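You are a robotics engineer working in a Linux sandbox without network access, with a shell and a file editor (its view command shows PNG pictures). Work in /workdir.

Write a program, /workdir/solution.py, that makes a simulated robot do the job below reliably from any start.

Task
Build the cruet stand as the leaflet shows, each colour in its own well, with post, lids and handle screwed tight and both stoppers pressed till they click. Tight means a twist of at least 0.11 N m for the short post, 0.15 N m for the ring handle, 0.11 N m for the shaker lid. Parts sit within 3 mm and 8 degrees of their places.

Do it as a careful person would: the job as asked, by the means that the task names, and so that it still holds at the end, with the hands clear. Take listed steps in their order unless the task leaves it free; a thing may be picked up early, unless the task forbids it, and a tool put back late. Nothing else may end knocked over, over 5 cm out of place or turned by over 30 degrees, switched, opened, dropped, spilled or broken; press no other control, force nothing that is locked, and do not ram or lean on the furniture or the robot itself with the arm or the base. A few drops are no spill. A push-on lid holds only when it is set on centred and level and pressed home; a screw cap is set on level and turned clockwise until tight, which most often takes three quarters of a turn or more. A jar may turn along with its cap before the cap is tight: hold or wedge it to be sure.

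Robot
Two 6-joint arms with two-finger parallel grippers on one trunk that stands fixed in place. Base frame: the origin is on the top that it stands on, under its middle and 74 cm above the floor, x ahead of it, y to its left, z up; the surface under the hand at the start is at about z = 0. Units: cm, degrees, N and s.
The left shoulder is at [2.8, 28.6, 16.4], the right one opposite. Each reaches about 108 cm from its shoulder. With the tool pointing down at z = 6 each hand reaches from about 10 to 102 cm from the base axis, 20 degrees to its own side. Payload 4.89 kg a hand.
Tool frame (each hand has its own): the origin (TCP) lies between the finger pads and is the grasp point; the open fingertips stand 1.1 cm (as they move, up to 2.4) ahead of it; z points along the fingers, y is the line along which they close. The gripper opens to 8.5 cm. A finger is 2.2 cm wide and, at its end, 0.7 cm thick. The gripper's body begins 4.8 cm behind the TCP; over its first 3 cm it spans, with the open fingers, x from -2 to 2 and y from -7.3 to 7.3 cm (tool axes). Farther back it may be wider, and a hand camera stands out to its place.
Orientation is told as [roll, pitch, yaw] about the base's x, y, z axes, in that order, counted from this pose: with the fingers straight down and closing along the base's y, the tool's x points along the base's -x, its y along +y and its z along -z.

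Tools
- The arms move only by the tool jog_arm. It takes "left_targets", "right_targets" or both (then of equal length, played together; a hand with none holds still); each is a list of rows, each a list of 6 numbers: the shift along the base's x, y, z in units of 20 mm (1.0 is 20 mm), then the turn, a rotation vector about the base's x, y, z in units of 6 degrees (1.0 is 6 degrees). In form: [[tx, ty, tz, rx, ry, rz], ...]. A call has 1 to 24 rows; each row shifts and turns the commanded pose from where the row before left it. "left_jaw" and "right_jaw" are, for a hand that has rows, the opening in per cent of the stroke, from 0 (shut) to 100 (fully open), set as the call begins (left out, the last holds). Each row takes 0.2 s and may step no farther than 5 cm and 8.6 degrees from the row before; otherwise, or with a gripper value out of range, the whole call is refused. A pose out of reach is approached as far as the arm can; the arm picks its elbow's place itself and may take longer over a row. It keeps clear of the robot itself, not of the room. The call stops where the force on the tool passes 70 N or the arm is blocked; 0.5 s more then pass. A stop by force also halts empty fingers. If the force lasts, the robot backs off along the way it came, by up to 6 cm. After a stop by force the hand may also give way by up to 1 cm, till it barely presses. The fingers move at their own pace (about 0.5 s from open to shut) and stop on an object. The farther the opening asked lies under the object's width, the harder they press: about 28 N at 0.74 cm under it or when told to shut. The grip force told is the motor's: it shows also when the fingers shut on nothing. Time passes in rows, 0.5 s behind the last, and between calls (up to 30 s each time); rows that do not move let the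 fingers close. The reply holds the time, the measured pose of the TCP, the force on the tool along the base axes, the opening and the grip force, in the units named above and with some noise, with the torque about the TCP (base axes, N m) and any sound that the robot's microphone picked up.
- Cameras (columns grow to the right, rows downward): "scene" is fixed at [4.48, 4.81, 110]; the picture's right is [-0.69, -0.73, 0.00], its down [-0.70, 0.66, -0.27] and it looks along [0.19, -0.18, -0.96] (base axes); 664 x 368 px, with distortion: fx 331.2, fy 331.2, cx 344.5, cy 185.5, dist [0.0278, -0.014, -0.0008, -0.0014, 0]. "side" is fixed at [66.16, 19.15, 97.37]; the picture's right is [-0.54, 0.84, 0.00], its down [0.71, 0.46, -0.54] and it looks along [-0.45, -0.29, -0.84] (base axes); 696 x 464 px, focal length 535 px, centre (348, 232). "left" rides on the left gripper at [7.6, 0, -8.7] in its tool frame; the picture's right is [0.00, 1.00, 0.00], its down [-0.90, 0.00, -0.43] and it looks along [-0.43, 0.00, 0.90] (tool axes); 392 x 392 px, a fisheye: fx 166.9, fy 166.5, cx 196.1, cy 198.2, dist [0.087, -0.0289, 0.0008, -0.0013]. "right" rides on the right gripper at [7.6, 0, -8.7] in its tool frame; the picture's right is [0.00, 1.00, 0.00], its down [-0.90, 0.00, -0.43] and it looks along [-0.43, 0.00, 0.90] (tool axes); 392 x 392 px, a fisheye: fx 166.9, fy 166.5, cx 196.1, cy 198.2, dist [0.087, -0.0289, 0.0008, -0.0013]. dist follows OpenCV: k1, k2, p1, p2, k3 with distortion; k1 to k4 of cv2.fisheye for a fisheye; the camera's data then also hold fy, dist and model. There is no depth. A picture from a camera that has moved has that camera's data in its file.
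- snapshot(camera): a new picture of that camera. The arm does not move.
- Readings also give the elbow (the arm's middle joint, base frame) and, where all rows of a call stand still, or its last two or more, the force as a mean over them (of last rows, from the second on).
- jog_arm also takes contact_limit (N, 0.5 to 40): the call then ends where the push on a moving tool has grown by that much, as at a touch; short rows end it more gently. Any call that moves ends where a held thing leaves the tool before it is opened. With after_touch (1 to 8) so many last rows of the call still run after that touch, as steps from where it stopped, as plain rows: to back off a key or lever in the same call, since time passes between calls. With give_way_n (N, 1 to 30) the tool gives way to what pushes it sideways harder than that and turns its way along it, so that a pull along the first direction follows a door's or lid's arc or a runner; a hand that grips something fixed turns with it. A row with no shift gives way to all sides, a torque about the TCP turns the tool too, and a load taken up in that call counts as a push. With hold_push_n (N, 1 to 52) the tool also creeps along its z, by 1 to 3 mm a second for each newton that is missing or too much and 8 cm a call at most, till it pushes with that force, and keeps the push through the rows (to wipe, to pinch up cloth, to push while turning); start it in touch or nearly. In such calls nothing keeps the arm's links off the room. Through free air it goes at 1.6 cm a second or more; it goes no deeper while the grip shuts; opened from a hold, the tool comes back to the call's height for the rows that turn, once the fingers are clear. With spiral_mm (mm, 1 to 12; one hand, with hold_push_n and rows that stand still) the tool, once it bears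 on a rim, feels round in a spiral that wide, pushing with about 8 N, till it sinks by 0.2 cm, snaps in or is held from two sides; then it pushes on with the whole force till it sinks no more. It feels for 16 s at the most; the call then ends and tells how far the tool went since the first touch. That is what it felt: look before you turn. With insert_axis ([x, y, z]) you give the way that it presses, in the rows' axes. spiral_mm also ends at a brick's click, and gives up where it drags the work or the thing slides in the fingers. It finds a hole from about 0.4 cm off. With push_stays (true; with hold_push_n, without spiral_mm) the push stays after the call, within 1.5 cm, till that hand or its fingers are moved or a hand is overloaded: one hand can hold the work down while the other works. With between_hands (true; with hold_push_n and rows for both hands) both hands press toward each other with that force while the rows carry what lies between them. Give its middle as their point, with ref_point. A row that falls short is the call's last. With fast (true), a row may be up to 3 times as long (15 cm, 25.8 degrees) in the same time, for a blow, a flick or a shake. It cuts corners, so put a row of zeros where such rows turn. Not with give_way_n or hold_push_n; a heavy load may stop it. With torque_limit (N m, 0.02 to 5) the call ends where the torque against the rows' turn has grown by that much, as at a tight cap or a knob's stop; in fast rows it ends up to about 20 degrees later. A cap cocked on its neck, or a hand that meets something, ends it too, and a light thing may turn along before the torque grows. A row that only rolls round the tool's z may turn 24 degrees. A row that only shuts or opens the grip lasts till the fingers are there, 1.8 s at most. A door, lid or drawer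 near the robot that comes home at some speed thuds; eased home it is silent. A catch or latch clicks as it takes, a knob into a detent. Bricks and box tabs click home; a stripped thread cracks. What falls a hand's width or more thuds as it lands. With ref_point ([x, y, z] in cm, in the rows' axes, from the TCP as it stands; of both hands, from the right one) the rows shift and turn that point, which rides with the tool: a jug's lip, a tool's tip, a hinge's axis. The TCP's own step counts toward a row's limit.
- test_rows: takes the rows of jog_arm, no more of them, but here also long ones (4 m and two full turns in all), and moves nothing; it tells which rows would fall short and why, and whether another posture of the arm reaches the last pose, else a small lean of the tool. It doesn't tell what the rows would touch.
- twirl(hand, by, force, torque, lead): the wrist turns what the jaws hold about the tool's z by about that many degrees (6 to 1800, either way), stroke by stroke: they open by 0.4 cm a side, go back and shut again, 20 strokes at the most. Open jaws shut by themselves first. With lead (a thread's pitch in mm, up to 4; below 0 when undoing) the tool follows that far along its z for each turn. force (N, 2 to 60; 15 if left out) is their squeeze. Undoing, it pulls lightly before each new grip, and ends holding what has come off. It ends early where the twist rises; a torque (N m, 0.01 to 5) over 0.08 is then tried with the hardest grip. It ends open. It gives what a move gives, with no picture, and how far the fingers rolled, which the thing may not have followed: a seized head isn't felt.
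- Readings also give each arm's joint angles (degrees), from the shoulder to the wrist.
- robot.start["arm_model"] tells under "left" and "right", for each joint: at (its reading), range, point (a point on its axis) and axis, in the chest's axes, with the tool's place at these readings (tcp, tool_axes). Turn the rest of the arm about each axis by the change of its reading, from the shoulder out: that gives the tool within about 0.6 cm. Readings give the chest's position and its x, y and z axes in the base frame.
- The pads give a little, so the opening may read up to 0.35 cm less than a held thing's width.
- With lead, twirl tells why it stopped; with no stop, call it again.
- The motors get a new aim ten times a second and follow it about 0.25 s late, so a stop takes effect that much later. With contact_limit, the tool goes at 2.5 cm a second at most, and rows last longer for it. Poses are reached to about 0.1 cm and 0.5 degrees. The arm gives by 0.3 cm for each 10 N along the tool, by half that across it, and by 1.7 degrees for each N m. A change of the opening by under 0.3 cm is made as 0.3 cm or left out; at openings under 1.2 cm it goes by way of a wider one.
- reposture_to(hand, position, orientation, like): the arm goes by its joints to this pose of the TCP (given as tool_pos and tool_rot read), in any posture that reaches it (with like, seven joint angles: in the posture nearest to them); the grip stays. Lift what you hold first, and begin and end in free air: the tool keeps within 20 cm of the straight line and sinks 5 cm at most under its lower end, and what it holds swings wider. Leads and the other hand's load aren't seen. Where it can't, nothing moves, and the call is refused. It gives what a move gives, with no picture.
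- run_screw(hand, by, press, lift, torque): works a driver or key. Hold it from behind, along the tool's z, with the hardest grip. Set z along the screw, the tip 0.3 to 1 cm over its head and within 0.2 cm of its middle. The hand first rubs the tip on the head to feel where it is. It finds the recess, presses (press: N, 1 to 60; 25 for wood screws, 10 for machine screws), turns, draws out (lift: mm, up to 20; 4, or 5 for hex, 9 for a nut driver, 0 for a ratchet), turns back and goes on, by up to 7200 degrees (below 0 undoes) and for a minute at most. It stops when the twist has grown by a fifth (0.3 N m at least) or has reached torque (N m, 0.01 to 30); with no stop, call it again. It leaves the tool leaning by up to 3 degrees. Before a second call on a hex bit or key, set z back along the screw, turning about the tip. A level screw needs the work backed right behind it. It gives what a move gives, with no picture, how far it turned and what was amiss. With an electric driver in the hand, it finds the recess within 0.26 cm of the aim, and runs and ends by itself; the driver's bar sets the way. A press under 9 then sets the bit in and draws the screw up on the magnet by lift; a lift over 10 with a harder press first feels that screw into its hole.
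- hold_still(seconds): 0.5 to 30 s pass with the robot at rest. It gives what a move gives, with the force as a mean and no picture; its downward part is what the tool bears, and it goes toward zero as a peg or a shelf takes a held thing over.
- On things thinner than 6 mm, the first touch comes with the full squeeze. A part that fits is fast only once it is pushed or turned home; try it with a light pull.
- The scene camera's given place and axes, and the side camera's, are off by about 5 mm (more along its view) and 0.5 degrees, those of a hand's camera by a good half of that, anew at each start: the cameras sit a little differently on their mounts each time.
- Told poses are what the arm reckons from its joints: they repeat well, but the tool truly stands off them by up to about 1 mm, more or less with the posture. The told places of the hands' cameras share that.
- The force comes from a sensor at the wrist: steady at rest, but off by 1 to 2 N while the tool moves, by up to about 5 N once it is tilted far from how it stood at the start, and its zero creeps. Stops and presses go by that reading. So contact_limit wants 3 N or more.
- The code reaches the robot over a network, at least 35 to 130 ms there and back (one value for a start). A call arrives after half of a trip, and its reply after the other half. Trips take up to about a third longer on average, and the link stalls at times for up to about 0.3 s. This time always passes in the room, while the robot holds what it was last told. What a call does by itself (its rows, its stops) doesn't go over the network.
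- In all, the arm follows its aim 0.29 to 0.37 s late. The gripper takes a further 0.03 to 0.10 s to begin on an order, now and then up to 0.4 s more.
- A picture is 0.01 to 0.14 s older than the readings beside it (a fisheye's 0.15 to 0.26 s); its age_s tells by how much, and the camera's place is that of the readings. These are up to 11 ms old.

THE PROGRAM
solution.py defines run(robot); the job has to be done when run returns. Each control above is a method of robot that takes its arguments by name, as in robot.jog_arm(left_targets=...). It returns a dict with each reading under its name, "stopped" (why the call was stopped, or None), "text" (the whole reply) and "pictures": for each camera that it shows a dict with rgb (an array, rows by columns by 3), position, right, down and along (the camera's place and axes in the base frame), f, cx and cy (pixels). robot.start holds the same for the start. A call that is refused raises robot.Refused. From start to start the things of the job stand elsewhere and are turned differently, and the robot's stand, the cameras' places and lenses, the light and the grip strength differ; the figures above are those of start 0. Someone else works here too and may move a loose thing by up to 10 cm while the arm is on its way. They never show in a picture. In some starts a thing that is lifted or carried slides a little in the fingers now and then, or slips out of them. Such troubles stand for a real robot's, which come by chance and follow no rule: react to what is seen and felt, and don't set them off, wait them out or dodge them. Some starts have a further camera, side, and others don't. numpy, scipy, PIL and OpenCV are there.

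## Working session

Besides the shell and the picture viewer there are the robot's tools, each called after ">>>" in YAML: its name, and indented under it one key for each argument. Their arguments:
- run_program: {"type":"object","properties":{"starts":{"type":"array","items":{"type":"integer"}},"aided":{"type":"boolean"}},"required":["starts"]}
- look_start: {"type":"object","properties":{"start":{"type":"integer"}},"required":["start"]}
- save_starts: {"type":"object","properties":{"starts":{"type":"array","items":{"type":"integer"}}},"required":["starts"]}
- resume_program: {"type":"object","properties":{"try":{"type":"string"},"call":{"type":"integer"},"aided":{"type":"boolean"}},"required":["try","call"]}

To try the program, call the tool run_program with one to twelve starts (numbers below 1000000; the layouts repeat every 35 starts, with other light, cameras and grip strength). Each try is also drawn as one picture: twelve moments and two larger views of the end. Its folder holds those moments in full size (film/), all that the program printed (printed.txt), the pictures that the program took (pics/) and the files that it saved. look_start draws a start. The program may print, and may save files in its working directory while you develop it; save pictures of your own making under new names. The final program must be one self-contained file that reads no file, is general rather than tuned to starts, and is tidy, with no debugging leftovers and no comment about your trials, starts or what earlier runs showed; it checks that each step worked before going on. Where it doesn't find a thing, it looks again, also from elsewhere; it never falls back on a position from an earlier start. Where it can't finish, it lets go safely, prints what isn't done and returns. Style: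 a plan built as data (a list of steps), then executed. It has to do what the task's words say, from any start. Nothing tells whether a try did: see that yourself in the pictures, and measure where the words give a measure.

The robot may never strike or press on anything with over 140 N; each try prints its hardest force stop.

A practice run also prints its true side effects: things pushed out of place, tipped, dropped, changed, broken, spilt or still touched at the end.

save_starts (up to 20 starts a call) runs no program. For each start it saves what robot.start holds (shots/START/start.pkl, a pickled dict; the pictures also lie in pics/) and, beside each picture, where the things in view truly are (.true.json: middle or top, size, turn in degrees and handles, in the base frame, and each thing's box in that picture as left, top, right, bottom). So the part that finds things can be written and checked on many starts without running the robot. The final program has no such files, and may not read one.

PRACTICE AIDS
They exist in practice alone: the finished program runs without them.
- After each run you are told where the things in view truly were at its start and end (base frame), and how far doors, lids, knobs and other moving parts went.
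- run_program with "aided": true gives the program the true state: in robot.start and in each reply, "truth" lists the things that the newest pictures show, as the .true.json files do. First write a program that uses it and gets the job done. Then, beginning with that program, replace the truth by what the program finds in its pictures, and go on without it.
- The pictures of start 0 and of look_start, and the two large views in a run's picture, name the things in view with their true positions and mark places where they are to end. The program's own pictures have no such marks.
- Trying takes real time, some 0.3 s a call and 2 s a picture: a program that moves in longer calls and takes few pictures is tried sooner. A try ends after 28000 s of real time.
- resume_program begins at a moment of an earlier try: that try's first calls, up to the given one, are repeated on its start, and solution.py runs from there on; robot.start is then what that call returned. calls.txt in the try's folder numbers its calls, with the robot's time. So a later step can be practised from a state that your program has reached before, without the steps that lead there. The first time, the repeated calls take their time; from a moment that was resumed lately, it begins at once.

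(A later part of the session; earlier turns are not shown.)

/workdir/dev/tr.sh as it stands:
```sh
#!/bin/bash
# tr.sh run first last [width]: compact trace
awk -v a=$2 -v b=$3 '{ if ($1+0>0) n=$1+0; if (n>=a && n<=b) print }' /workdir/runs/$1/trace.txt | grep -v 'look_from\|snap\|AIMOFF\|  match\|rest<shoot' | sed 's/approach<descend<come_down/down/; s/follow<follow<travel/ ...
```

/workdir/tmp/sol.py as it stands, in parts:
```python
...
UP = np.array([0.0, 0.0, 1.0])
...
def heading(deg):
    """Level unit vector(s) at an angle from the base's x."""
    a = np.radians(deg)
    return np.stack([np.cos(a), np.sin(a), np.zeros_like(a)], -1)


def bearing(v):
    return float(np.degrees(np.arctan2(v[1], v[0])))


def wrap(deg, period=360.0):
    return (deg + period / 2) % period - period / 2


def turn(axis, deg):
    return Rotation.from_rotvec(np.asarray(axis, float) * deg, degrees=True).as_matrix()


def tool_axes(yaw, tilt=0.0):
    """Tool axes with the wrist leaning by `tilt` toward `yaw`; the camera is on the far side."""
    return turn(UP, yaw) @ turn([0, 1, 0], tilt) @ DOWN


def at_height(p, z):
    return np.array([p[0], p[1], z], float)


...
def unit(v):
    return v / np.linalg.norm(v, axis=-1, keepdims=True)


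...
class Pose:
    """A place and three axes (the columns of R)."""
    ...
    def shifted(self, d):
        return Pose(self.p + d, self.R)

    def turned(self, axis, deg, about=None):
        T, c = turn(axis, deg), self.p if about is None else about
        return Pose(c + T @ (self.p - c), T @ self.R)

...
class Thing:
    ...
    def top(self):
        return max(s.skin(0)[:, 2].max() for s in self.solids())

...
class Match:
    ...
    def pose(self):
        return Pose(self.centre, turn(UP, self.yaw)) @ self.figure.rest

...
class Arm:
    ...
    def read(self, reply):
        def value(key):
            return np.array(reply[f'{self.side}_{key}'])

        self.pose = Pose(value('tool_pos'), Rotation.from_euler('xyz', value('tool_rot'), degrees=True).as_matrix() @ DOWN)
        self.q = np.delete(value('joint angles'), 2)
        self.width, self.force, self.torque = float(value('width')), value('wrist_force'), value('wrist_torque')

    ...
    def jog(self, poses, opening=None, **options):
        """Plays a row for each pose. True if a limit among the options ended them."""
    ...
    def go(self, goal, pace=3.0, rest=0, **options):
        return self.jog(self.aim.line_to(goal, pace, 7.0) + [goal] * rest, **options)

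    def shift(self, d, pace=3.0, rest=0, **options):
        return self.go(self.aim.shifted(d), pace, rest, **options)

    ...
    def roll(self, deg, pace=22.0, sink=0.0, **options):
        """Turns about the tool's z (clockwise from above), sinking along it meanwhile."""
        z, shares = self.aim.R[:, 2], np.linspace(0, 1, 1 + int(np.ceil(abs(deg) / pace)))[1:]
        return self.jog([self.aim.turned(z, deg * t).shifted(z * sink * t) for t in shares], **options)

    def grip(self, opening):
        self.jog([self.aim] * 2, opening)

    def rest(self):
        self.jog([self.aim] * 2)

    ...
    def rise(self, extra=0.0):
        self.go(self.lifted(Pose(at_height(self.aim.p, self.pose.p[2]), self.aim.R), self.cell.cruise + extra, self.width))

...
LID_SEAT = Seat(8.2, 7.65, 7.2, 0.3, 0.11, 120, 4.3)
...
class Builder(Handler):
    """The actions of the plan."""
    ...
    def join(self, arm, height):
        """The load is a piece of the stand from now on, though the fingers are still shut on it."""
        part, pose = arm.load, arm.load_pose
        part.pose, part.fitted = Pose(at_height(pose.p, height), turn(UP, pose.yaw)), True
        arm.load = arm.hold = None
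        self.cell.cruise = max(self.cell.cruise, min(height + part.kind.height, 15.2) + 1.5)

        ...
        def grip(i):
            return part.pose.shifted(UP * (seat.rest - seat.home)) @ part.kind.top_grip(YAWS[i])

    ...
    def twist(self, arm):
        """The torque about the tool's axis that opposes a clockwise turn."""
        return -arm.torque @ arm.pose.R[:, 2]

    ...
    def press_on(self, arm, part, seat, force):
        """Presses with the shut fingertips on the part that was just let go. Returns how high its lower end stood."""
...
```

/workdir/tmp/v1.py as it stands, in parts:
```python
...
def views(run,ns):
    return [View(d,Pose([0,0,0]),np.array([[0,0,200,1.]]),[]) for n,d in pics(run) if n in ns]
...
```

```bash
cd /workdir && dev/tr.sh 059_start129 385 442 150 | cut -d' ' -f1,3,5-; dev/tr.sh 059_start104 575 616 150 | cut -d' ' -f1,3,5-
```

```text
385 settle<probe<feel_in [43.59,11.68,11.22] [-0.2,-0.3,50.6] w3.29 F[-0.7,-0.3,-0.3] T[0.03,-0.07,-0.01] 
386 touch<probe<feel_in [43.6,11.69,10.69] [-0.1,-0.3,50.6] w3.29 F[0.0,-0.7,0.4] T[0.09,0.02,0.0] ['TOUCH']
387 feel_in<set_on<screw_lid [43.57,11.68,11.27] [-0.2,-0.3,50.6] w3.29 F[-0.6,-0.6,-0.4] T[0.07,-0.07,-0.02] 
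388 settle<probe<feel_in [43.38,11.73,11.24] [-0.1,-0.3,50.6] w3.29 F[-0.4,-0.5,0.1] T[0.08,-0.04,-0.02] 
389 touch<probe<feel_in [43.45,11.7,10.34] [-0.3,-0.3,50.6] w3.29 F[0.5,-0.6,-0.5] T[-0.03,-0.11,0.0] ['TOUCH']
390 screw<screw_lid [43.46,11.69,10.33] [-0.2,-0.3,50.6] w3.29 F[-0.3,-0.5,3.4] T[0.0,-0.07,0.0] 
391 roll<screw_lid [43.36,11.69,10.21] [-0.1,-0.2,-69.2] w3.29 F[-1.8,-1.8,2.4] T[-0.11,0.07,0.03] 
392 screw<screw_lid [43.38,11.72,10.26] [0.1,-0.2,-69.1] w3.29 F[-0.3,-0.3,-0.7] T[-0.11,0.01,-0.01] 
393 grip<screw<screw_lid [43.38,11.72,10.26] [0.1,-0.2,-69.1] w4.28 F[-0.3,0.2,0.6] T[-0.04,-0.02,-0.01] 
394 roll<screw<screw_lid [43.4,11.73,10.31] [-0.2,-0.1,50.9] w4.28 F[-0.6,0.0,0.4] T[0.0,-0.08,-0.01] 
395 screw<screw_lid [43.4,11.73,10.32] [-0.2,-0.1,50.7] w4.28 F[-0.4,-0.2,0.5] T[0.02,-0.05,-0.01] 
396 grip<shut_on<screw [43.41,11.72,10.34] [-0.2,-0.1,50.7] w3.29 F[-0.6,-0.3,1.2] T[0.0,-0.1,0.0] 
397 screw<screw_lid [43.42,11.71,10.33] [-0.1,-0.1,50.7] w3.29 F[-0.8,-0.3,5.2] T[0.05,0.01,0.0] 
398 roll<screw_lid [43.45,11.71,10.23] [0.0,-0.2,-69.1] w3.29 F[-1.4,-1.7,5.5] T[-0.07,0.04,0.02] 
399 screw<screw_lid [43.44,11.68,10.23] [0.1,-0.1,-69.1] w3.29 F[-0.8,-0.7,3.1] T[-0.01,0.0,0.01] 
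400 grip<screw<screw_lid [43.44,11.76,10.14] [0.1,-0.1,-69.1] w4.28 F[-0.2,-0.3,0.2] T[0.04,-0.01,0.0] 
401 roll<screw<screw_lid [43.44,11.76,10.11] [0.0,-0.2,50.9] w4.28 F[-0.6,-0.1,0.7] T[0.01,-0.07,0.0] 
402 screw<screw_lid [43.44,11.76,10.11] [0.0,-0.2,50.7] w4.28 F[-0.2,-0.3,0.5] T[0.03,-0.03,0.0] 
403 grip<shut_on<screw [43.44,11.75,10.13] [0.0,-0.2,50.7] w3.24 F[-0.7,-0.4,1.1] T[0.03,-0.08,-0.01] 
404 screw<screw_lid [43.44,11.75,10.12] [0.0,-0.2,50.7] w3.24 F[-0.6,-0.6,3.1] T[0.09,0.0,-0.01] 
405 roll<screw_lid [43.43,11.67,10.06] [0.0,-0.2,-69.4] w3.24 F[-1.0,-2.1,3.7] T[-0.16,0.04,0.02] 
406 screw<screw_lid [43.42,11.65,10.06] [0.1,0.0,-69.2] w3.24 F[-0.5,-1.1,0.8] T[-0.08,-0.03,0.0] 
407 grip<screw<screw_lid [43.43,11.77,10.05] [0.1,0.0,-69.2] w4.23 F[-0.9,-0.4,0.7] T[0.04,-0.11,0.0] 
408 roll<screw<screw_lid [43.43,11.77,10.03] [0.0,-0.2,51.2] w4.23 F[-0.1,0.0,0.5] T[-0.01,0.0,-0.01] 
409 screw<screw_lid [43.44,11.77,10.03] [0.0,-0.2,51.0] w4.23 F[-0.2,-0.2,0.3] T[0.03,-0.02,-0.01] 
410 grip<shut_on<screw [43.46,11.76,10.04] [-0.1,-0.3,51.0] w3.29 F[-0.1,-0.4,0.5] T[0.04,-0.04,-0.01] 
411 screw<screw_lid [43.46,11.76,10.03] [-0.1,-0.2,51.0] w3.29 F[-0.5,0.0,2.9] T[0.01,-0.02,-0.01] 
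412 roll<screw_lid [43.39,11.7,9.97] [0.0,-0.2,-69.3] w3.29 F[-1.1,-1.2,4.0] T[0.05,0.05,0.03] 
413 screw<screw_lid [43.38,11.75,9.98] [0.0,-0.5,-69.1] w3.29 F[-0.3,-2.2,0.9] T[-0.11,0.01,0.02] 
414 grip<screw<screw_lid [43.39,11.75,9.97] [0.3,0.0,-69.1] w4.28 F[-0.3,0.1,0.2] T[-0.03,-0.03,0.0] 
415 roll<screw<screw_lid [43.4,11.75,9.96] [-0.3,0.0,50.9] w4.28 F[-0.8,-0.2,0.2] T[0.03,-0.1,0.0] 
416 screw<screw_lid [43.39,11.74,9.95] [-0.2,-0.1,50.8] w4.28 F[-0.3,-0.3,0.3] T[0.04,-0.02,-0.01] 
417 grip<shut_on<screw [43.41,11.73,9.97] [-0.2,-0.1,50.8] w3.29 F[-0.3,-0.4,0.6] T[0.04,-0.04,0.0] 
418 screw<screw_lid [43.42,11.72,9.97] [-0.2,-0.1,50.8] w3.29 F[-0.6,-0.1,2.9] T[0.02,0.0,-0.01] 
419 roll<screw_lid [43.42,11.67,9.93] [-0.3,0.0,-68.8] w3.29 F[-1.6,-2.3,5.5] T[-0.14,0.07,0.08] 
420 screw<screw_lid [43.42,11.71,9.93] [-0.2,0.0,-68.9] w3.29 F[-1.2,-2.3,3.2] T[-0.08,-0.01,0.03] 
421 grip<screw_lid [43.4,11.73,9.83] [0.2,-0.2,-68.9] w4.28 F[-0.3,0.0,0.4] T[-0.01,-0.03,0.01] 
422 screw_lid [43.42,11.73,12.94] [-0.2,-0.3,51.1] w4.28 F[-0.7,0.2,0.4] T[-0.03,-0.08,-0.03] 
423 feel_top<press_on<screw_lid [43.42,11.7,12.52] [-0.2,-0.3,51.0] w4.28 F[0.0,-0.2,0.6] T[0.01,0.0,0.0] 
424 grip<feel_top<press_on [43.42,11.7,12.52] [-0.2,-0.3,51.0] w0.0 F[-0.1,-0.1,0.3] T[0.0,-0.01,0.0] 
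425 touch<feel_top<press_on [43.43,11.72,11.26] [-0.2,-0.3,51.0] w0.0 F[0.0,-0.3,1.2] T[0.04,0.02,0.01] ['TOUCH']
426 press_on<screw_lid [43.46,11.69,11.25] [-0.2,-0.2,51.0] w0.0 F[-1.5,-0.1,8.4] T[0.1,0.04,0.0] 
427 press_on<screw_lid [43.47,11.67,11.24] [-0.3,-0.3,51.0] w0.0 F[-1.8,0.8,15.1] T[0.08,0.06,0.01] 
428 press_on<screw_lid [43.52,11.66,11.25] [-0.4,-0.3,51.0] w0.0 F[-3.2,1.5,22.6] T[-0.01,0.13,0.0] 
429 press_on<screw_lid [43.57,11.63,11.24] [-0.4,-0.3,51.0] w0.0 F[-4.2,2.2,30.0] T[0.0,0.17,0.01] 
430 press_on<screw_lid [43.58,11.64,11.21] [-0.6,-0.2,51.0] w0.0 F[-4.7,0.9,37.3] T[-0.03,0.14,-0.01] 
431 press_on<screw_lid [43.61,11.63,11.2] [-0.7,-0.2,51.0] w0.0 F[-4.8,0.9,41.9] T[-0.01,0.18,0.0] 
432 press_on<screw_lid [43.66,11.64,11.21] [-0.7,-0.2,51.0] w0.0 F[-5.8,1.5,46.9] T[-0.02,0.19,0.0] 
# height
433 screw_lid [43.65,11.59,11.21] [-1.1,-0.4,36.4] w0.0 F[-1.5,-1.4,47.9] T[-0.1,0.07,0.17] 
434 screw_lid [43.62,11.64,11.21] [-1.4,-0.5,21.2] w0.0 F[0.9,-5.1,46.6] T[-0.18,0.07,0.09] 
435 screw_lid [43.55,11.6,11.2] [-0.9,-0.8,6.1] w0.0 F[0.2,-6.5,47.0] T[-0.1,0.08,0.06] 
436 screw_lid [43.47,11.62,11.2] [-0.8,-0.9,-8.5] w0.0 F[0.5,-6.6,49.0] T[-0.13,0.19,0.09] 
437 screw_lid [43.38,11.67,11.2] [-0.6,-1.4,-23.7] w0.0 F[0.2,-6.2,47.4] T[-0.14,0.09,0.1] 
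438 screw_lid [43.41,11.71,11.2] [-0.4,-1.1,-38.7] w0.0 F[-1.7,-6.3,46.7] T[-0.07,0.08,0.13] 
439 screw_lid [43.39,11.74,11.21] [-0.1,-1.2,-53.9] w0.0 F[-2.1,-5.8,49.8] T[-0.07,0.1,0.14] 
440 screw_lid [43.38,11.79,11.22] [0.3,-1.2,-68.8] w0.0 F[-2.3,-5.8,47.3] T[-0.02,0.05,0.12] 
441 screw_lid [43.03,12.12,12.19] [-0.3,-0.3,-69.1] w0.0 F[-0.5,0.2,0.1] T[-0.04,-0.06,-0.01] 
442 rise<screw_lid [43.03,12.15,15.92] [-0.3,-0.3,-69.1] w0.0 F[-0.3,-0.1,-0.4] T[0.0,-0.03,-0.02] 
# 8 a lid onto the salt shaker
575 screw<screw_lid [36.14,6.65,10.05] [0.1,-0.2,109.8] w4.28 F[0.1,-0.6,-0.1] T[0.09,0.0,0.01] 
576 grip<shut_on<screw [36.15,6.65,10.06] [0.1,-0.2,109.7] w3.28 F[0.7,-1.2,0.3] T[0.15,0.08,0.0] 
577 screw<screw_lid [36.15,6.65,10.06] [0.2,-0.2,109.8] w3.28 F[0.4,-1.0,2.7] T[0.1,0.08,0.0] 
578 roll<screw_lid [36.19,6.75,9.97] [-0.1,-0.2,-10.5] w3.28 F[0.1,-0.2,2.7] T[0.03,0.02,0.01] 
579 screw<screw_lid [36.19,6.75,9.97] [-0.1,-0.2,-10.3] w3.28 F[0.7,0.1,0.4] T[0.05,0.04,-0.01] 
580 grip<screw<screw_lid [36.19,6.75,9.97] [-0.1,-0.2,-10.3] w4.32 F[0.5,-0.5,0.2] T[0.07,0.06,0.0] 
581 roll<screw<screw_lid [36.2,6.76,9.97] [0.1,-0.2,109.6] w4.32 F[0.6,-1.1,-0.3] T[0.16,0.07,-0.01] 
582 screw<screw_lid [36.2,6.76,9.97] [0.0,-0.2,109.5] w4.32 F[0.9,-0.6,-0.5] T[0.08,0.1,-0.01] 
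583 grip<shut_on<screw [36.2,6.76,9.98] [0.0,-0.2,109.5] w3.28 F[0.8,-0.9,-0.3] T[0.11,0.09,0.0] 
584 screw<screw_lid [36.2,6.76,9.98] [0.0,-0.2,109.5] w3.28 F[0.1,-1.2,2.5] T[0.1,0.07,-0.01] 
585 roll<screw_lid [36.28,6.65,9.87] [-0.3,-0.2,-10.1] w3.28 F[0.4,-1.6,4.9] T[-0.08,0.07,0.03] 
586 screw<screw_lid [36.18,6.66,9.89] [-0.1,-0.3,-10.2] w3.28 F[1.5,-0.7,1.1] T[-0.05,0.0,0.0] 
587 grip<screw<screw_lid [36.18,6.67,9.89] [-0.1,-0.3,-10.2] w4.28 F[0.1,-0.2,0.2] T[0.04,0.0,-0.01] 
588 roll<screw<screw_lid [36.23,6.69,9.87] [0.0,-0.4,109.6] w4.28 F[0.3,-0.7,-0.3] T[0.1,0.04,-0.01] 
589 screw<screw_lid [36.22,6.69,9.87] [0.0,-0.3,109.4] w4.28 F[0.5,-0.8,-0.1] T[0.12,0.07,0.0] 
590 grip<shut_on<screw [36.22,6.69,9.89] [0.0,-0.4,109.4] w3.28 F[0.3,-0.8,-0.7] T[0.11,0.03,-0.01] 
591 screw<screw_lid [36.22,6.7,9.88] [0.0,-0.3,109.4] w3.28 F[-0.5,-1.5,4.4] T[0.08,0.06,-0.01] 
592 roll<screw_lid [36.24,6.74,9.82] [-0.3,-0.4,-10.2] w3.24 F[0.7,-0.4,4.9] T[0.05,0.07,0.06] 
593 screw<screw_lid [36.2,6.73,9.83] [-0.2,-0.5,-10.4] w3.24 F[2.3,0.2,2.6] T[0.09,0.06,0.01] 
594 grip<screw_lid [36.21,6.72,9.75] [-0.5,-0.1,-10.4] w4.28 F[0.2,-0.7,0.0] T[0.1,0.01,-0.01] 
595 screw_lid [36.2,6.71,12.79] [-0.1,-0.3,109.9] w4.28 F[0.8,-0.3,-0.6] T[0.05,0.11,-0.02] 
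596 feel_top<press_on<screw_lid [36.22,6.72,12.52] [-0.1,-0.3,109.8] w4.28 F[1.1,-0.1,-0.4] T[0.02,0.15,0.0] 
597 grip<feel_top<press_on [36.22,6.72,12.51] [-0.1,-0.3,109.8] w0.0 F[0.8,-0.4,-0.2] T[0.04,0.1,0.0] 
598 touch<feel_top<press_on [36.22,6.72,11.32] [-0.1,-0.2,109.8] w0.0 F[0.1,-0.4,1.0] T[0.03,0.03,0.0] ['TOUCH']
599 press_on<screw_lid [36.25,6.73,11.31] [-0.1,-0.2,109.8] w0.0 F[-0.2,-1.5,7.5] T[0.02,0.07,0.0] 
600 press_on<screw_lid [36.27,6.75,11.3] [-0.2,-0.2,109.8] w0.0 F[-1.0,-2.3,14.4] T[-0.04,0.08,-0.01] 
601 press_on<screw_lid [36.27,6.77,11.29] [-0.3,-0.1,109.8] w0.0 F[-1.0,-2.7,21.5] T[-0.06,0.04,-0.01] 
602 press_on<screw_lid [36.32,6.76,11.28] [-0.3,-0.3,109.8] w0.0 F[-2.5,-2.0,27.8] T[-0.07,0.12,0.0] 
603 press_on<screw_lid [36.32,6.78,11.27] [-0.5,-0.3,109.8] w0.0 F[-2.1,-2.7,34.6] T[-0.02,0.14,-0.01] 
604 press_on<screw_lid [36.34,6.81,11.26] [-0.6,-0.3,109.8] w0.0 F[-2.5,-3.1,41.3] T[-0.12,0.15,-0.01] 
605 press_on<screw_lid [36.37,6.83,11.29] [-0.6,-0.4,109.8] w0.0 F[-3.1,-3.1,43.5] T[-0.09,0.12,-0.01] 
606 press_on<screw_lid [36.37,6.88,11.29] [-0.6,-0.2,109.8] w0.0 F[-2.5,-4.9,45.8] T[-0.18,0.18,0.01] 
# height
607 screw_lid [36.3,6.82,11.26] [-0.8,-0.3,95.2] w0.0 F[-1.1,-0.9,46.8] T[-0.19,0.01,0.13] 
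608 screw_lid [36.31,6.77,11.25] [-0.8,-0.7,80.1] w0.0 F[0.5,-1.3,46.4] T[-0.08,0.13,0.18] 
609 screw_lid [36.38,6.69,11.23] [-0.9,-1.0,65.2] w0.0 F[3.4,0.0,45.4] T[-0.15,0.07,0.09] 
610 screw_lid [36.31,6.7,11.25] [-0.6,-1.0,50.3] w0.0 F[4.9,1.0,46.9] T[-0.23,0.03,0.11] 
611 screw_lid [36.29,6.62,11.28] [-0.4,-1.2,35.2] w0.0 F[5.6,-0.4,48.5] T[-0.2,0.15,0.15] 
612 screw_lid [36.3,6.59,11.28] [-0.1,-1.1,20.2] w0.0 F[3.3,-7.4,55.7] T[-0.38,0.33,0.16] 
613 screw_lid [36.28,6.55,11.28] [-0.1,-1.1,4.9] w0.0 F[5.7,-5.3,46.5] T[-0.16,0.03,0.13] 
614 screw_lid [36.2,6.61,11.26] [0.3,-1.3,-9.9] w0.0 F[5.5,-6.3,45.5] T[-0.1,0.02,0.17] 
615 screw_lid [35.73,6.5,12.13] [0.0,-0.2,-10.3] w0.0 F[0.6,-0.4,0.0] T[0.05,0.08,-0.02] 
616 rise<screw_lid [35.71,6.48,15.87] [0.0,-0.2,-10.3] w0.0 F[0.4,-0.1,-0.5] T[0.01,0.05,-0.01] 
# 9 the vinegar cruet in its well
```

```bash
cd /workdir && cat > tmp/x1.py <<'E'
arm=max(B.cell.arms,key=lambda a:-a.pose.p[2]); foot=B.cell.foot.pose
print(arm.side,arm.pose.p,arm.pose.yaw,arm.width,foot.p,foot.yaw,arm.q)
def tru():
    T=P.r.snapshot(camera=arm.side)['truth']; o=[]
    for t in T:
        if t['name'] in('pepper shaker','cruet stand foot','guard plate') or t['name']=='shaker lid' and t['centre'][2]>5: o.append(f"{t['name'][:6]} {t['centre']} y{t['yaw']} t{t['tilt']}")
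    return ' | '.join(o)
c=arm.pose.p.copy(); z0=9.93
def trial(alpha,push,lat=0,pivot=3.2,yaw=0,dirn=None):
    arm.grip(4.3)
    base=Pose(at_height(c,z0),tool_axes(yaw)); arm.go(base,rest=1); arm.grip(0); arm.rest()
    f0,t0=arm.force.copy(),arm.torque.copy()
    d=unit(at_height(foot.p-c,0)) if dirn is None else heading(dirn)
    arm.shift(-UP*0.03*push,rest=1)
    ax=np.cross(UP,d); arm.go(arm.aim.turned(ax,alpha,at_height(c,pivot)).shifted(d*lat),pace=0.3,rest=2)
    print(f'alpha {alpha} push {push} lat {lat} pivot {pivot} yaw {yaw}: F',arm.force-f0,'T',arm.torque-t0,'w',arm.width)
    o=[]
    for k in range(5):
        arm.roll(8,4); o.append(-(arm.torque-t0)@arm.pose.R[:,2])
    print('    twist',np.array(o),'F',arm.force-f0,'T',arm.torque-t0,'w',arm.width,'\n    ',tru())
    arm.go(Pose(base.p,base.R).turned(UP,-40),pace=0.3,rest=1)
print(tru())
b=bearing(foot.p-c); y=wrap(b+90+20,180); print('bearing',b,'yaw',y)
for alpha,push in((0,8),(3,8),(4.5,8),(6,8),(7.5,8)):
    trial(alpha,push,yaw=y)
trial(4.5,8,0.15,yaw=y)
trial(6,8,0.15,yaw=y)
trial(6,8,0,yaw=wrap(y+90,180))
arm.grip(4.3); arm.rise(); print(tru())
Builder.let_go=lambda s:0
E
echo '{"watch":0,"resume":["059_start129",7],"do":"exec(open(\"/workdir/tmp/x1.py\").read(),{**globals()})"}' > tmp/cfg.json; grep -n '' runs/059_start129/calls.txt | sed -n '418,424p' | cut -c1-200
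```

```text
418:418 661.4 s jog_arm
419:419 664.9 s jog_arm
420:420 665.8 s jog_arm
421:421 667.0 s jog_arm
422:422 671.3 s jog_arm
423:423 672.2 s jog_arm
424:424 673.7 s jog_arm
```

>>> resume_program:
  try: "059_start129"
  call: 420
  aided: true

```text
start 129: the program ran to its end; ended at 794 s after 108 calls; force stops 0; side effects: none; picture: runs/060_start129/film.png
truly, at the start (base frame, cm): cruet stand foot middle [40.0, 14.7, 1.6], turned 5.0 degrees; guard plate middle [42.1, -28.5, 0.9], turned 104.0 degrees; oil cruet middle [33.6, -13.9, 5.9], turned 17.0 degrees; vinegar cruet middle [36.0, 34.8, 5.9], turned -152.0 degrees; salt shaker middle [18.6, 1.5, 3.5], turned 142.0 degrees; pepper shaker middle [18.6, 15.8, 3.5], turned 139.0 degrees; toothpick cup middle [29.0, -27.7, 3.1], turned 30.0 degrees; short post middle [39.1, 1.9, 0.9], turned -157.0 degrees; ring handle middle [37.3, 48.0, 0.6], turned -118.0 degrees; shaker lid middle [40.0, -6.9, 0.9], turned -140.0 degrees; shaker lid middle [22.4, 22.1, 0.9], turned 158.0 degrees; cruet stopper middle [54.4, 25.2, 1.3], turned -141.0 degrees; cruet stopper middle [22.4, 33.5, 1.3], turned -134.0 degrees; parts block middle [50.9, 32.7, 1.2], turned -98.0 degrees; leaflet middle [69.6, 10.4, 13.3], turned -85.0 degrees
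truly, at the end (base frame, cm): cruet stand foot middle [39.9, 15.0, 1.6], turned 5.0 degrees; guard plate middle [39.8, 15.0, 5.5], turned 4.0 degrees; oil cruet middle [33.6, -13.9, 5.9], turned 17.0 degrees; vinegar cruet middle [36.0, 34.8, 5.9], turned -152.0 degrees; salt shaker middle [37.0, 11.1, 4.7], turned -108.0 degrees; pepper shaker middle [43.3, 11.6, 4.7], turned 176.0 degrees; toothpick cup middle [39.4, 19.0, 4.3], turned 35.0 degrees; short post middle [39.9, 15.0, 4.7], turned 78.0 degrees; ring handle middle [37.3, 48.0, 0.6], turned -118.0 degrees; shaker lid middle [43.3, 11.6, 8.1], turned -116.0 degrees; shaker lid middle [22.4, 22.1, 0.9], turned 158.0 degrees; cruet stopper middle [54.4, 25.2, 1.3], turned -141.0 degrees; cruet stopper middle [22.4, 33.5, 1.3], turned -134.0 degrees; leaflet middle [69.6, 10.4, 13.3], turned -85.0 degrees; parts block middle [50.9, 32.7, 1.2], turned -98.0 degrees
, 8.1] y121.0 t2
alpha 4.5 push 8 lat 0 pivot 3.2 yaw 67.68232873514899: F [ 1.6 -1.2  4.2] T [0.06 0.15 0.  ] w 3.24
    twist [0.06 0.08 0.05 0.06 0.11] F [ 1.8 -2.7  6. ] T [-0.1   0.03  0.1 ] w 3.24 
     cruet  [39.9, 14.8, 1.6] y5.0 t0 | guard  [39.9, 14.9, 5.5] y5.0 t0 | pepper [43.3, 11.6, 4.8] y2.0 t3 | shaker [43.2, 11.8, 8.1] y83.0 t3
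alpha 6 push 8 lat 0 pivot 3.2 yaw 67.68232873514899: F [ 0.9 -3.   5.9] T [ 0.04 -0.05  0.02] w 3.29
    twist [0.07 0.03 0.06 0.06 0.03] F [ 1.  -3.3  5.4] T [-0.11 -0.12  0.03] w 3.29 
     cruet  [39.9, 14.9, 1.6] y5.0 t0 | guard  [39.9, 14.9, 5.5] y5.0 t1 | pepper [43.3, 11.7, 4.8] y-37.0 t4 | shaker [43.2, 11.9, 8.2] y42.0 t4
alpha 7.5 push 8 lat 0 pivot 3.2 yaw 67.68232873514899: F [ 0.7 -2.   6.3] T [-0.15 -0.07  0.01] w 3.29
    twist [0.13 0.15 0.14 0.04 0.11] F [ 1.9 -3.3  6.3] T [-0.2  -0.11  0.1 ] w 3.29 
     cruet  [39.9, 14.9, 1.6] y5.0 t0 | guard  [39.9, 14.9, 5.5] y5.0 t2 | pepper [43.3, 11.7, 4.8] y-67.0 t5 | shaker [43.1, 12.0, 8.2] y1.0 t5
alpha 4.5 push 8 lat 0.15 pivot 3.2 yaw 67.68232873514899: F [ 2.4 -3.1  6.5] T [0.1  0.04 0.03] w 3.29
    twist [0.1  0.06 0.1  0.06 0.08] F [ 2.2 -3.3  5.6] T [-0.12 -0.14  0.08] w 3.29 
     cruet  [39.9, 14.9, 1.6] y5.0 t0 | guard  [39.9, 15.0, 5.5] y5.0 t0 | pepper [43.2, 11.7, 4.8] y-107.0 t3 | shaker [43.1, 11.9, 8.1] y-38.0 t3
alpha 6 push 8 lat 0.15 pivot 3.2 yaw 67.68232873514899: F [ 2.6 -3.5  3.4] T [-0.05 -0.01  0.01] w 3.29
    twist [0.1  0.09 0.06 0.15 0.1 ] F [ 3.9 -4.2  4.7] T [-0.14 -0.12  0.1 ] w 3.24 
     cruet  [39.9, 14.9, 1.6] y5.0 t0 | guard  [39.8, 15.0, 5.5] y5.0 t2 | pepper [43.2, 11.7, 4.8] y-143.0 t5 | shaker [43.0, 11.9, 8.2] y-75.0 t5
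alpha 6 push 8 lat 0 pivot 3.2 yaw -22.317671264851015: F [ 3.1 -2.9  5.4] T [ 0.04 -0.14  0.  ] w 3.29
    twist [0.08 0.09 0.08 0.08 0.07] F [-1.7 -2.7  5.7] T [-0.19  0.1   0.05] w 3.29 
     cruet  [39.9, 15.0, 1.6] y5.0 t0 | guard  [39.8, 15.0, 5.5] y4.0 t0 | pepper [43.2, 11.7, 4.8] y177.0 t4 | shaker [43.1, 11.9, 8.1] y-115.0 t4
cruet  [39.9, 15.0, 1.6] y5.0 t0 | guard  [39.8, 15.0, 5.5] y4.0 t0 | pepper [43.3, 11.6, 4.7] y176.0 t0 | shaker [43.3, 11.6, 8.1] y-116.0 t0
Not done: screw a lid onto the pepper shaker; screw a lid onto the salt shaker; stand the vinegar cruet in its well; stand the oil cruet in its well; press a stopper into the vinegar cruet; press a stopper into the oil cruet; screw the ring handle onto the post; take the hands away
calls 7:354 end 452 robot 794 s real 90 s
```

```bash
cd /workdir && head -c 2500 runs/060_start129/printed.txt; ls runs | tail -8; cat tmp/cfg.json
```

```text
left [43.42 11.7   9.93] 111.10000000000001 3.29 [39.94 14.87  0.  ] 5.649649635875514 [ 22.7   7.6 120.9 128.2  89.8 -46.1]
cruet  [40.0, 14.8, 1.6] y5.0 t0 | guard  [39.9, 14.9, 5.5] y6.0 t0 | pepper [43.4, 11.7, 4.7] y117.0 t1 | shaker [43.4, 11.7, 8.1] y-161.0 t1
bearing 137.682328735149 yaw 67.68232873514899
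alpha 0 push 8 lat 0 pivot 3.2 yaw 67.68232873514899: F [-1.2  0.   4.4] T [ 0.08 -0.04  0.  ] w 3.29
    twist [ 0.05  0.04  0.01  0.04 -0.  ] F [ 0.3 -1.5  4.6] T [-0.05 -0.05  0.  ] w 3.29 
     cruet  [40.0, 14.8, 1.6] y5.0 t0 | guard  [39.9, 14.9, 5.5] y6.0 t0 | pepper [43.4, 11.6, 4.7] y77.0 t0 | shaker [43.4, 11.6, 8.1] y160.0 t0
alpha 3 push 8 lat 0 pivot 3.2 yaw 67.68232873514899: F [-0.6 -0.4  4.3] T [-0.09  0.06  0.02] w 3.29
    twist [0.06 0.07 0.05 0.07 0.06] F [ 0.  -0.5  4.1] T [-0.16  0.01  0.05] w 3.29 
     cruet  [39.9, 14.8, 1.6] y5.0 t0 | guard  [39.9, 14.9, 5.5] y5.0 t0 | pepper [43.3, 11.6, 4.8] y38.0 t3 | shaker [43.3, 11.8, 8.1] y121.0 t2
alpha 4.5 push 8 lat 0 pivot 3.2 yaw 67.68232873514899: F [ 1.6 -1.2  4.2] T [0.06 0.15 0.  ] w 3.24
    twist [0.06 0.08 0.05 0.06 0.11] F [ 1.8 -2.7  6. ] T [-0.1   0.03  0.1 ] w 3.24 
     cruet  [39.9, 14.8, 1.6] y5.0 t0 | guard  [39.9, 14.9, 5.5] y5.0 t0 | pepper [43.3, 11.6, 4.8] y2.0 t3 | shaker [43.2, 11.8, 8.1] y83.0 t3
alpha 6 push 8 lat 0 pivot 3.2 yaw 67.68232873514899: F [ 0.9 -3.   5.9] T [ 0.04 -0.05  0.02] w 3.29
    twist [0.07 0.03 0.06 0.06 0.03] F [ 1.  -3.3  5.4] T [-0.11 -0.12  0.03] w 3.29 
     cruet  [39.9, 14.9, 1.6] y5.0 t0 | guard  [39.9, 14.9, 5.5] y5.0 t1 | pepper [43.3, 11.7, 4.8] y-37.0 t4 | shaker [43.2, 11.9, 8.2] y42.0 t4
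alpha 7.5 push 8 lat 0 pivot 3.2 yaw 67.68232873514899: F [ 0.7 -2.   6.3] T [-0.15 -0.07  0.01] w 3.29
    twist [0.13 0.15 0.14 0.04 0.11] F [ 1.9 -3.3  6.3] T [-0.2  -0.11  0.1 ] w 3.29 
     cruet  [39.9, 14.9, 1.6] y5.0 t0 | guard  [39.9, 14.9, 5.5] y5.0 t2 | pepper [43.3, 11.7, 4.8] y-67.0 t5 | shaker [43.1, 12.0, 8.2] y1.0 t5
alpha 4.5 push 8 lat 0.15 pivot 3.2 yaw 67.68232873514899: F [ 2.4 -3.1  6.5] T [0.1  0.04 0.03] w 3.29
    twist [0.1  0.06 0.1  0.06 0.08] F [ 2.2 -3.3  5.6] T [-0.12 -0.14  0.08] w 3.29 
     cruet  [39.9, 14.9, 1.6] y5.0 t0 | guard  [39.9, 15.0, 5.5] y5.0 t0 | pepper [43.2, 11.7, 4.8] y-107.0 t3 | shaker [43.1, 11.9, 8.1] y-38.0 t3
alpha 6 push 8 lat 0.15 pivot 3.2 yaw 67.68232873514899: F [ 2.6 -3.5  3.4] T [-0.05 -0.01  0.01] w 3.29
    twist [0.1  0.09 0.06 0.15 0.1 ] F [ 3.9 -4.2  4.7] T [-0.14 -0.1056_start34
057_start34
058_start34
059_start104
059_start114
059_start129
059_start137
060_start129
{"watch":0,"resume":["059_start129",7],"do":"exec(open(\"/workdir/tmp/x1.py\").read(),{**globals()})"}
```

```bash
cd /workdir && cat > tmp/x1.py <<'E'
arm=max(B.cell.arms,key=lambda a:-a.pose.p[2]); foot=B.cell.foot.pose
lid=B.things['lid 1']; seat=LID_SEAT
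def tru():
    T=P.r.snapshot(camera=arm.side)['truth']; s=[t for t in T if t['name']=='pepper shaker'][0]; l=[t for t in T if t['name']=='shaker lid' and t['centre'][2]>5][0]
    return f"rel {wrap(l['yaw']-s['yaw']):.0f} shaker {s['yaw']}"
print(arm.width,arm.pose.yaw,tru())
c=arm.pose.p.copy(); y0=arm.aim.yaw; top=arm.aim
for k in range(2):
    arm.grip(0); arm.shift(-UP*.1,rest=1)
    for j in range(12):
        arm.roll(10,5,0.3*10/360); print('  %.2f %s;'%(B.twist(arm),tru()),end='')
    print(); arm.grip(4.3); arm.roll(-120); arm.go(Pose(at_height(c,9.97),top.R))
over=Pose(at_height(c,12.9),top.R)
for force in (15,25,35,48,48,59,59,59):
    arm.go(over,rest=2); readings=[]
    idle, height = B.twist(arm), B.press_on(arm, lid, seat, force)
    for _ in range(8):
        drift = at_height(0.5 * (over.p - arm.pose.p), 0.02 * (arm.force[2] - force))
        arm.go(arm.aim.shifted(drift).turned(UP, -15))
        readings.append(B.twist(arm))
    arm.shift(UP * 3, pace=0.6)
    print(force,'idle %.2f'%idle,np.array(readings),'med %.3f'%np.median(readings),tru())
arm.rise(); Builder.let_go=lambda s:0
E
```

```text
(no output)
```

>>> resume_program:
  try: "059_start129"
  call: 409
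  aided: true

```text
start 129: the program crashed; ended at 853 s after 175 calls; force stops 1, the hardest at 70 N; side effects: cruet lid is still touched; picture: runs/061_start129/film.png
truly, at the start (base frame, cm): cruet stand foot middle [40.0, 14.7, 1.6], turned 5.0 degrees; guard plate middle [42.1, -28.5, 0.9], turned 104.0 degrees; oil cruet middle [33.6, -13.9, 5.9], turned 17.0 degrees; vinegar cruet middle [36.0, 34.8, 5.9], turned -152.0 degrees; salt shaker middle [18.6, 1.5, 3.5], turned 142.0 degrees; pepper shaker middle [18.6, 15.8, 3.5], turned 139.0 degrees; toothpick cup middle [29.0, -27.7, 3.1], turned 30.0 degrees; short post middle [39.1, 1.9, 0.9], turned -157.0 degrees; ring handle middle [37.3, 48.0, 0.6], turned -118.0 degrees; shaker lid middle [40.0, -6.9, 0.9], turned -140.0 degrees; shaker lid middle [22.4, 22.1, 0.9], turned 158.0 degrees; cruet stopper middle [54.4, 25.2, 1.3], turned -141.0 degrees; cruet stopper middle [22.4, 33.5, 1.3], turned -134.0 degrees; parts block middle [50.9, 32.7, 1.2], turned -98.0 degrees; leaflet middle [69.6, 10.4, 13.3], turned -85.0 degrees
truly, at the end (base frame, cm): cruet stand foot middle [40.0, 15.0, 1.6], turned 5.0 degrees; guard plate middle [40.0, 15.0, 5.5], turned 6.0 degrees; oil cruet middle [33.6, -13.9, 5.9], turned 17.0 degrees; vinegar cruet middle [36.0, 34.8, 5.9], turned -152.0 degrees; salt shaker middle [37.2, 11.1, 4.7], turned -107.0 degrees; pepper shaker middle [43.5, 11.7, 4.7], turned 17.0 degrees; toothpick cup middle [39.6, 19.0, 4.3], turned 35.0 degrees; short post middle [40.0, 15.0, 4.7], turned 78.0 degrees; ring handle middle [37.3, 48.0, 0.6], turned -118.0 degrees; shaker lid middle [43.5, 11.7, 8.1], turned 86.0 degrees; shaker lid middle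 [22.4, 22.1, 0.9], turned 158.0 degrees; cruet stopper middle [54.4, 25.2, 1.3], turned -141.0 degrees; cruet stopper middle [22.4, 33.5, 1.3], turned -134.0 degrees; parts block middle [50.9, 32.7, 1.2], turned -98.0 degrees; leaflet middle [69.6, 10.4, 13.3], turned -85.0 degrees
4.23 -129.00000000000003 rel -103 shaker -178.0
  0.00 rel -112 shaker -179.0;  0.02 rel -121 shaker -180.0;  0.01 rel -129 shaker 178.0;  0.01 rel -138 shaker 177.0;  0.01 rel -146 shaker 175.0;  0.02 rel -151 shaker 170.0;  0.00 rel -153 shaker 162.0;  0.01 rel -161 shaker 160.0;  0.02 rel -170 shaker 159.0;  0.01 rel -179 shaker 158.0;  0.00 rel 173 shaker 156.0;  0.00 rel 173 shaker 146.0;
  0.01 rel 164 shaker 145.0;  -0.00 rel 154 shaker 145.0;  -0.00 rel 144 shaker 145.0;  0.01 rel 135 shaker 144.0;  0.00 rel 127 shaker 142.0;  0.01 rel 119 shaker 140.0;  0.02 rel 111 shaker 138.0;  0.01 rel 101 shaker 138.0;  0.02 rel 95 shaker 134.0;  -0.01 rel 95 shaker 124.0;  0.01 rel 95 shaker 114.0;  0.03 rel 93 shaker 106.0;
15 idle -0.02 [0.04 0.05 0.02 0.04 0.04 0.07 0.06 0.04] med 0.041 rel 80 shaker 93.0
25 idle -0.02 [0.05 0.05 0.07 0.07 0.07 0.08 0.07 0.07] med 0.071 rel 68 shaker 77.0
35 idle -0.01 [0.06 0.06 0.05 0.03 0.11 0.12 0.09 0.11] med 0.077 rel 68 shaker 62.0
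48 idle -0.02 [0.09 0.13 0.14 0.1  0.09 0.07 0.15 0.1 ] med 0.102 rel 68 shaker 43.0
48 idle -0.01 [0.08 0.05 0.09 0.08 0.07 0.1  0.11 0.11] med 0.089 rel 68 shaker 26.0
calls 7:354 end 499 robot 852 s real 141 s
Traceback (most recent call last):
  File "solution.py", line 2276, in run
    try: _run(P)
         ~~~~^^^
  File "solution.py", line 2147, in run
    if not carry_out(builder, step):
           ~~~~~~~~~^^^^^^^^^^^^^^^
  File "solution.py", line 2273, in carry_out
    if CFG.get('do'): exec(CFG["do"],{**globals(),"B":b,"P":P}); return False
                      ~~~~^^^^^^^^^^^^^^^^^^^^^^^^^^^^^^^^^^^^^
  File "<string>", line 1, in <module>
  File "<string>", line 19, in <module>
  File "solution.py", line 932, in go
    return self.jog(self.aim.line_to(goal, pace, 7.0) + [goal] * rest, **options)
           ~~~~~~~~^^^^^^^^^^^^^^^^^^^^^^^^^^^^^^^^^^^^^^^^^^^^^^^^^^^^^^^^^^^^^^
  File "solution.py", line 928, in jog
    raise Blocked(f'the {self.side} arm stopped: {why}')
<run_path>.Blocked: the left arm stopped: stopped in row 3 (left hand): the force on the tool passed its limit at 70 N (the readings are from after the stop); the commanded pose is now the measured one
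```

```bash
cd /workdir && tail -16 runs/061_start129/trace.txt | cut -c1-170; cat > tmp/rel.py <<'E'
import pickle,glob,sys,numpy as np
def load(f):
    o=[]
    with open(f,'rb') as h:
        while True:
            try: d=pickle.load(h)
            except EOFError: break
            o.append((d['n'],d['truth'],d['stack'],d['things']))
    return o
w=lambda a:(a+180)%360-180
for f in sorted(sum([glob.glob(f'runs/{p}*/views.pkl') for p in sys.argv[1:]],[])):
    V=load(f); out=[]
    for sh,ld in(('pepper','lid 1'),('salt','lid 2')):
        seq=[]
        for n,T,st,th in V:
            if not T: continue
            s=[t for t in T if t['name'].startswith(sh)]
            if not s or s[0]['centre'][2]<4.4: continue
            s=s[0]; L=[t for t in T if t['name']=='shaker lid' and np.hypot(*(np.array(t['centre'])-s['centre'])[:2])<1.2]
            if L: seq.append((L[0]['centre'][2]>9,round(w(L[0]['yaw']-s['yaw']))))
        a=[r for up,r in seq if up]; b=[r for up,r in seq if not up]
        if a and b: out.append(f'{sh} turned {(a[-1]-b[0])%360+360} later {min(w(np.array(b)-b[0]))}..{max(w(np.array(b)-b[0]))}')
    print(f.split('/')[1],*out,sep='   ')
E
python3 tmp/rel.py 051 052 053 054
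```

```text
487 838 press_on<<module><<module> l [43.57, 11.91, 11.21] [-0.2, -0.3, 51.1] w0.0 F[-1.5, 0.2, 7.7] T[0.03, 0.02, -0.01] 
488 839 press_on<<module><<module> l [43.58, 11.87, 11.22] [-0.3, -0.4, 51.1] w0.0 F[-1.8, 1.1, 15.3] T[0.02, 0.03, 0.0] 
489 840 press_on<<module><<module> l [43.61, 11.84, 11.21] [-0.4, -0.4, 51.1] w0.0 F[-2.8, 1.8, 22.4] T[0.04, 0.07, -0.01] 
490 842 press_on<<module><<module> l [43.68, 11.81, 11.22] [-0.4, -0.3, 51.1] w0.0 F[-4.4, 2.0, 29.1] T[0.03, 0.11, -0.01] 
491 843 press_on<<module><<module> l [43.69, 11.82, 11.21] [-0.6, -0.3, 51.0] w0.0 F[-3.9, 1.0, 34.0] T[-0.01, 0.08, -0.01] 
492 844 press_on<<module><<module> l [43.73, 11.82, 11.2] [-0.7, -0.3, 51.0] w0.0 F[-4.8, 1.3, 41.7] T[-0.03, 0.13, 0.0] 
493 846 press_on<<module><<module> l [43.78, 11.79, 11.19] [-0.8, -0.3, 51.0] w0.0 F[-6.4, 1.6, 48.7] T[0.02, 0.17, 0.0] 
494 847 press_on<<module><<module> l [43.79, 11.77, 11.18] [-0.9, -0.3, 51.0] w0.0 F[-5.6, 2.0, 55.7] T[0.01, 0.14, -0.01] 
495 848 press_on<<module><<module> l [43.81, 11.76, 11.18] [-0.9, -0.3, 51.1] w0.0 F[-5.7, 2.2, 58.1] T[0.01, 0.21, 0.02] 
# press height 7.14
496 849 <module><<module> l [43.84, 11.66, 11.18] [-1.4, -0.5, 36.5] w0.0 F[-1.5, -2.3, 59.2] T[-0.02, 0.09, 0.11] 
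497 850 <module><<module> l [43.77, 11.69, 11.19] [-1.8, -0.9, 21.5] w0.0 F[1.5, -6.0, 61.8] T[-0.49, 0.14, 0.11] 
498 852 <module><<module> l [43.64, 11.68, 11.2] [-1.1, -1.4, 6.5] w0.0 F[5.3, -2.2, 56.2] T[-0.15, 0.06, 0.09] 
499 STOP stopped in row 3 (left hand): the force on the tool passed its limit at 70 N (the readings are from after the stop); the commanded pose is now the measured one [
499 853 <module><<module> l [43.6, 11.65, 11.27] [-1.2, -1.4, -2.2] w0.0 F[-1.1, -1.2, 3.0] T[0.07, -0.09, 0.0] ['ol passed its limit at 70 N (the readings are from after
# PRINT calls 7:354 end 499 robot 852 s real 141 s
051_start10   pepper turned 541 later 0..0   salt turned 539 later 0..0
051_start12   pepper turned 539 later -1..0   salt turned 542 later 0..0
051_start14   pepper turned 539 later 0..0
051_start15   pepper turned 530 later 0..0   salt turned 530 later 0..1
051_start17
051_start18   pepper turned 539 later -1..0   salt turned 541 later 0..0
051_start19   pepper turned 540 later 0..1   salt turned 539 later 0..0
051_start9   pepper turned 533 later 0..0   salt turned 595 later 0..0
052_start20   pepper turned 660 later 0..0   salt turned 540 later 0..0
052_start21
052_start23   pepper turned 540 later 0..1   salt turned 540 later 0..1
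052_start24
052_start25   pepper turned 540 later 0..1   salt turned 532 later 0..1
052_start26   pepper turned 533 later 0..0   salt turned 535 later 0..1
052_start27   pepper turned 529 later -1..0   salt turned 534 later 0..0
052_start28   pepper turned 652 later 0..0   salt turned 532 later 0..0
053_start30   pepper turned 540 later 0..1   salt turned 541 later 0..0
053_start31   pepper turned 540 later -1..0   salt turned 541 later 0..1
054_start21   pepper turned 539 later -1..0   salt turned 539 later 0..0
054_start24   pepper turned 540 later -1..0   salt turned 540 later 0..1
054_start25   pepper turned 540 later 0..1   salt turned 540 later 0..0
054_start26   pepper turned 533 later 0..0   salt turned 531 later -1..0
054_start32   pepper turned 539 later 0..0   salt turned 539 later 0..0
054_start33   pepper turned 540 later 0..0   salt turned 540 later 0..1
054_start34   pepper turned 534 later 0..0   salt turned 614 later 0..0
054_start9   pepper turned 533 later 0..1   salt turned 532 later 0..0
```

```bash
cd /workdir && grep -n 'grip<screw_lid\|# STEP [789]\|snap.*measure_stand' runs/052_start27/trace.txt | cut -c1-150 | sed -n 1,30p; python3 - <<'E'
import sys; sys.argv=['x']; exec(open('/workdir/tmp/rel.py').read())
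for n,T,st,th in load('/workdir/runs/052_start27/views.pkl'):
    if T and 380<n<640 and 'measure_stand' in st: print(n,[(t['name'][:8],t['centre'],t['yaw']) for t in T if 'shaker' in t['name'] and t['centre'][2]>4])
E
```

```text
423:# STEP 7 screw a lid onto the pepper shaker
497:480 735 grip<screw_lid l [30.64, -6.55, 9.86] [-0.1, -0.3, -92.2] w4.29 F[-0.1, -0.6, 0.3] T[0.09, 0.0, -0.01] 
519:# STEP 8 screw a lid onto the salt shaker
579:557 847 grip<screw_lid l [31.0, -0.03, 9.8] [-0.3, -0.4, -92.6] w4.29 F[0.0, -0.3, 0.0] T[0.04, 0.01, 0.01] 
641:# STEP 9 stand the vinegar cruet in its well
395 [('salt sha', [31.1, -0.2, 18.0], -125.0), ('pepper s', [30.7, -6.5, 4.7], -22.0)]
429 [('salt sha', [31.0, -0.1, 4.7], -125.0), ('pepper s', [30.7, -6.5, 4.7], -22.0), ('shaker l', [30.7, -6.4, 15.3], -127.0)]
518 [('salt sha', [31.1, -0.1, 4.7], -125.0), ('pepper s', [30.9, -6.4, 4.7], -115.0), ('shaker l', [30.9, -6.4, 8.1], -29.0), ('shaker l', [31.1, -0.1, 15.4], -143.0)]
633 [('salt sha', [31.4, 0.0, 4.7], 122.0), ('pepper s', [31.0, -6.4, 4.7], -115.0), ('shaker l', [31.0, -6.4, 8.1], -30.0), ('shaker l', [31.4, 0.0, 8.1], -70.0)]
```

```bash
cd /workdir && cat > tmp/x0.py <<'E'
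arm=max(B.cell.arms,key=lambda a:-a.pose.p[2]); foot=B.cell.foot.pose
lid=B.things['lid 1']; seat=LID_SEAT
def tru():
    T=P.r.snapshot(camera=arm.side)['truth']; s=[t for t in T if t['name'].startswith(WHO)][0]
    l=min([t for t in T if t['name']=='shaker lid'],key=lambda t:np.linalg.norm(np.array(t['centre'])-s['centre']))
    return int(540+wrap(REL0-(l['yaw']-s['yaw'])-540)),int(s['yaw']),np.array(l['centre'])
c=arm.pose.p.copy(); top=arm.aim.turned(UP,120); over=Pose(at_height(c,12.9),top.R)
def press(force,n=8,deg=15,sign=1,pace=7,off=0,tilt=0,fast=False,show=True,each=False):
    o=Pose(at_height(tru()[2],12.9),top.R if sign>0 else turn(UP,-120)@top.R); centre=o.p.copy()
    arm.go(o,rest=1); arm.grip(0)
    o=o.turned(o.R[:,1],tilt,at_height(centre,12.9-2.39)).shifted(o.R[:,0]*off)
    arm.go(o,rest=2); readings=[]; t0=tru(); fs=[]; tr=[]
    idle=B.twist(arm); B.press_on(arm, lid, seat, force)
    for k in range(n):
        want=o.turned(UP,-sign*deg*k,centre).p
        drift = at_height(0.5 * (want - arm.pose.p), 0.02 * (arm.force[2] - force))
        a=arm.aim.shifted(drift)
        m=int(np.ceil(deg/pace)); arm.jog([a.turned(UP,-sign*deg*(j+1)/m,centre+a.p-want) for j in range(m)],**({'fast':True} if fast else {}))
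        readings.append(arm.torque[2]); fs.append(np.hypot(*arm.force[:2]))
        if each: tr.append(tru()[0])
    arm.shift(UP * 3, pace=0.6); t1=tru()
    if show: print(f'F{force} {n}x{deg*sign} pace{pace} off{off} tilt{tilt}:',t0[0],'->',t1[0],'shaker %d'%wrap(t1[1]-t0[1]),np.array(readings),'lat %.0f'%np.mean(fs),tr or '')
    return t1[0]
def undo():
    for k in range(3):
        if press(40,4,15,-1,show=False)<518: return
    print('not undone')
Builder.let_go=lambda s:0
E
cat > tmp/x1.py <<'E'
WHO,REL0='pepper',-105
exec(open('/workdir/tmp/x0.py').read())
arm.rise(); print(tru())
press(25,each=True); press(48,each=True); 
press(40,4,15,-1,each=True)
press(48,2,60,pace=20); undo()
press(48,8,8,pace=1); undo()
press(48,off=.25,tilt=4); undo()
press(48,off=-.25,tilt=4); undo()
press(35); press(35); press(35)
arm.rise()
E
echo '{"watch":0,"resume":["052_start27",7],"do":"exec(open(\"/workdir/tmp/x1.py\").read(),{**globals()})"}' > tmp/cfg.json
```

```text
(no output)
```

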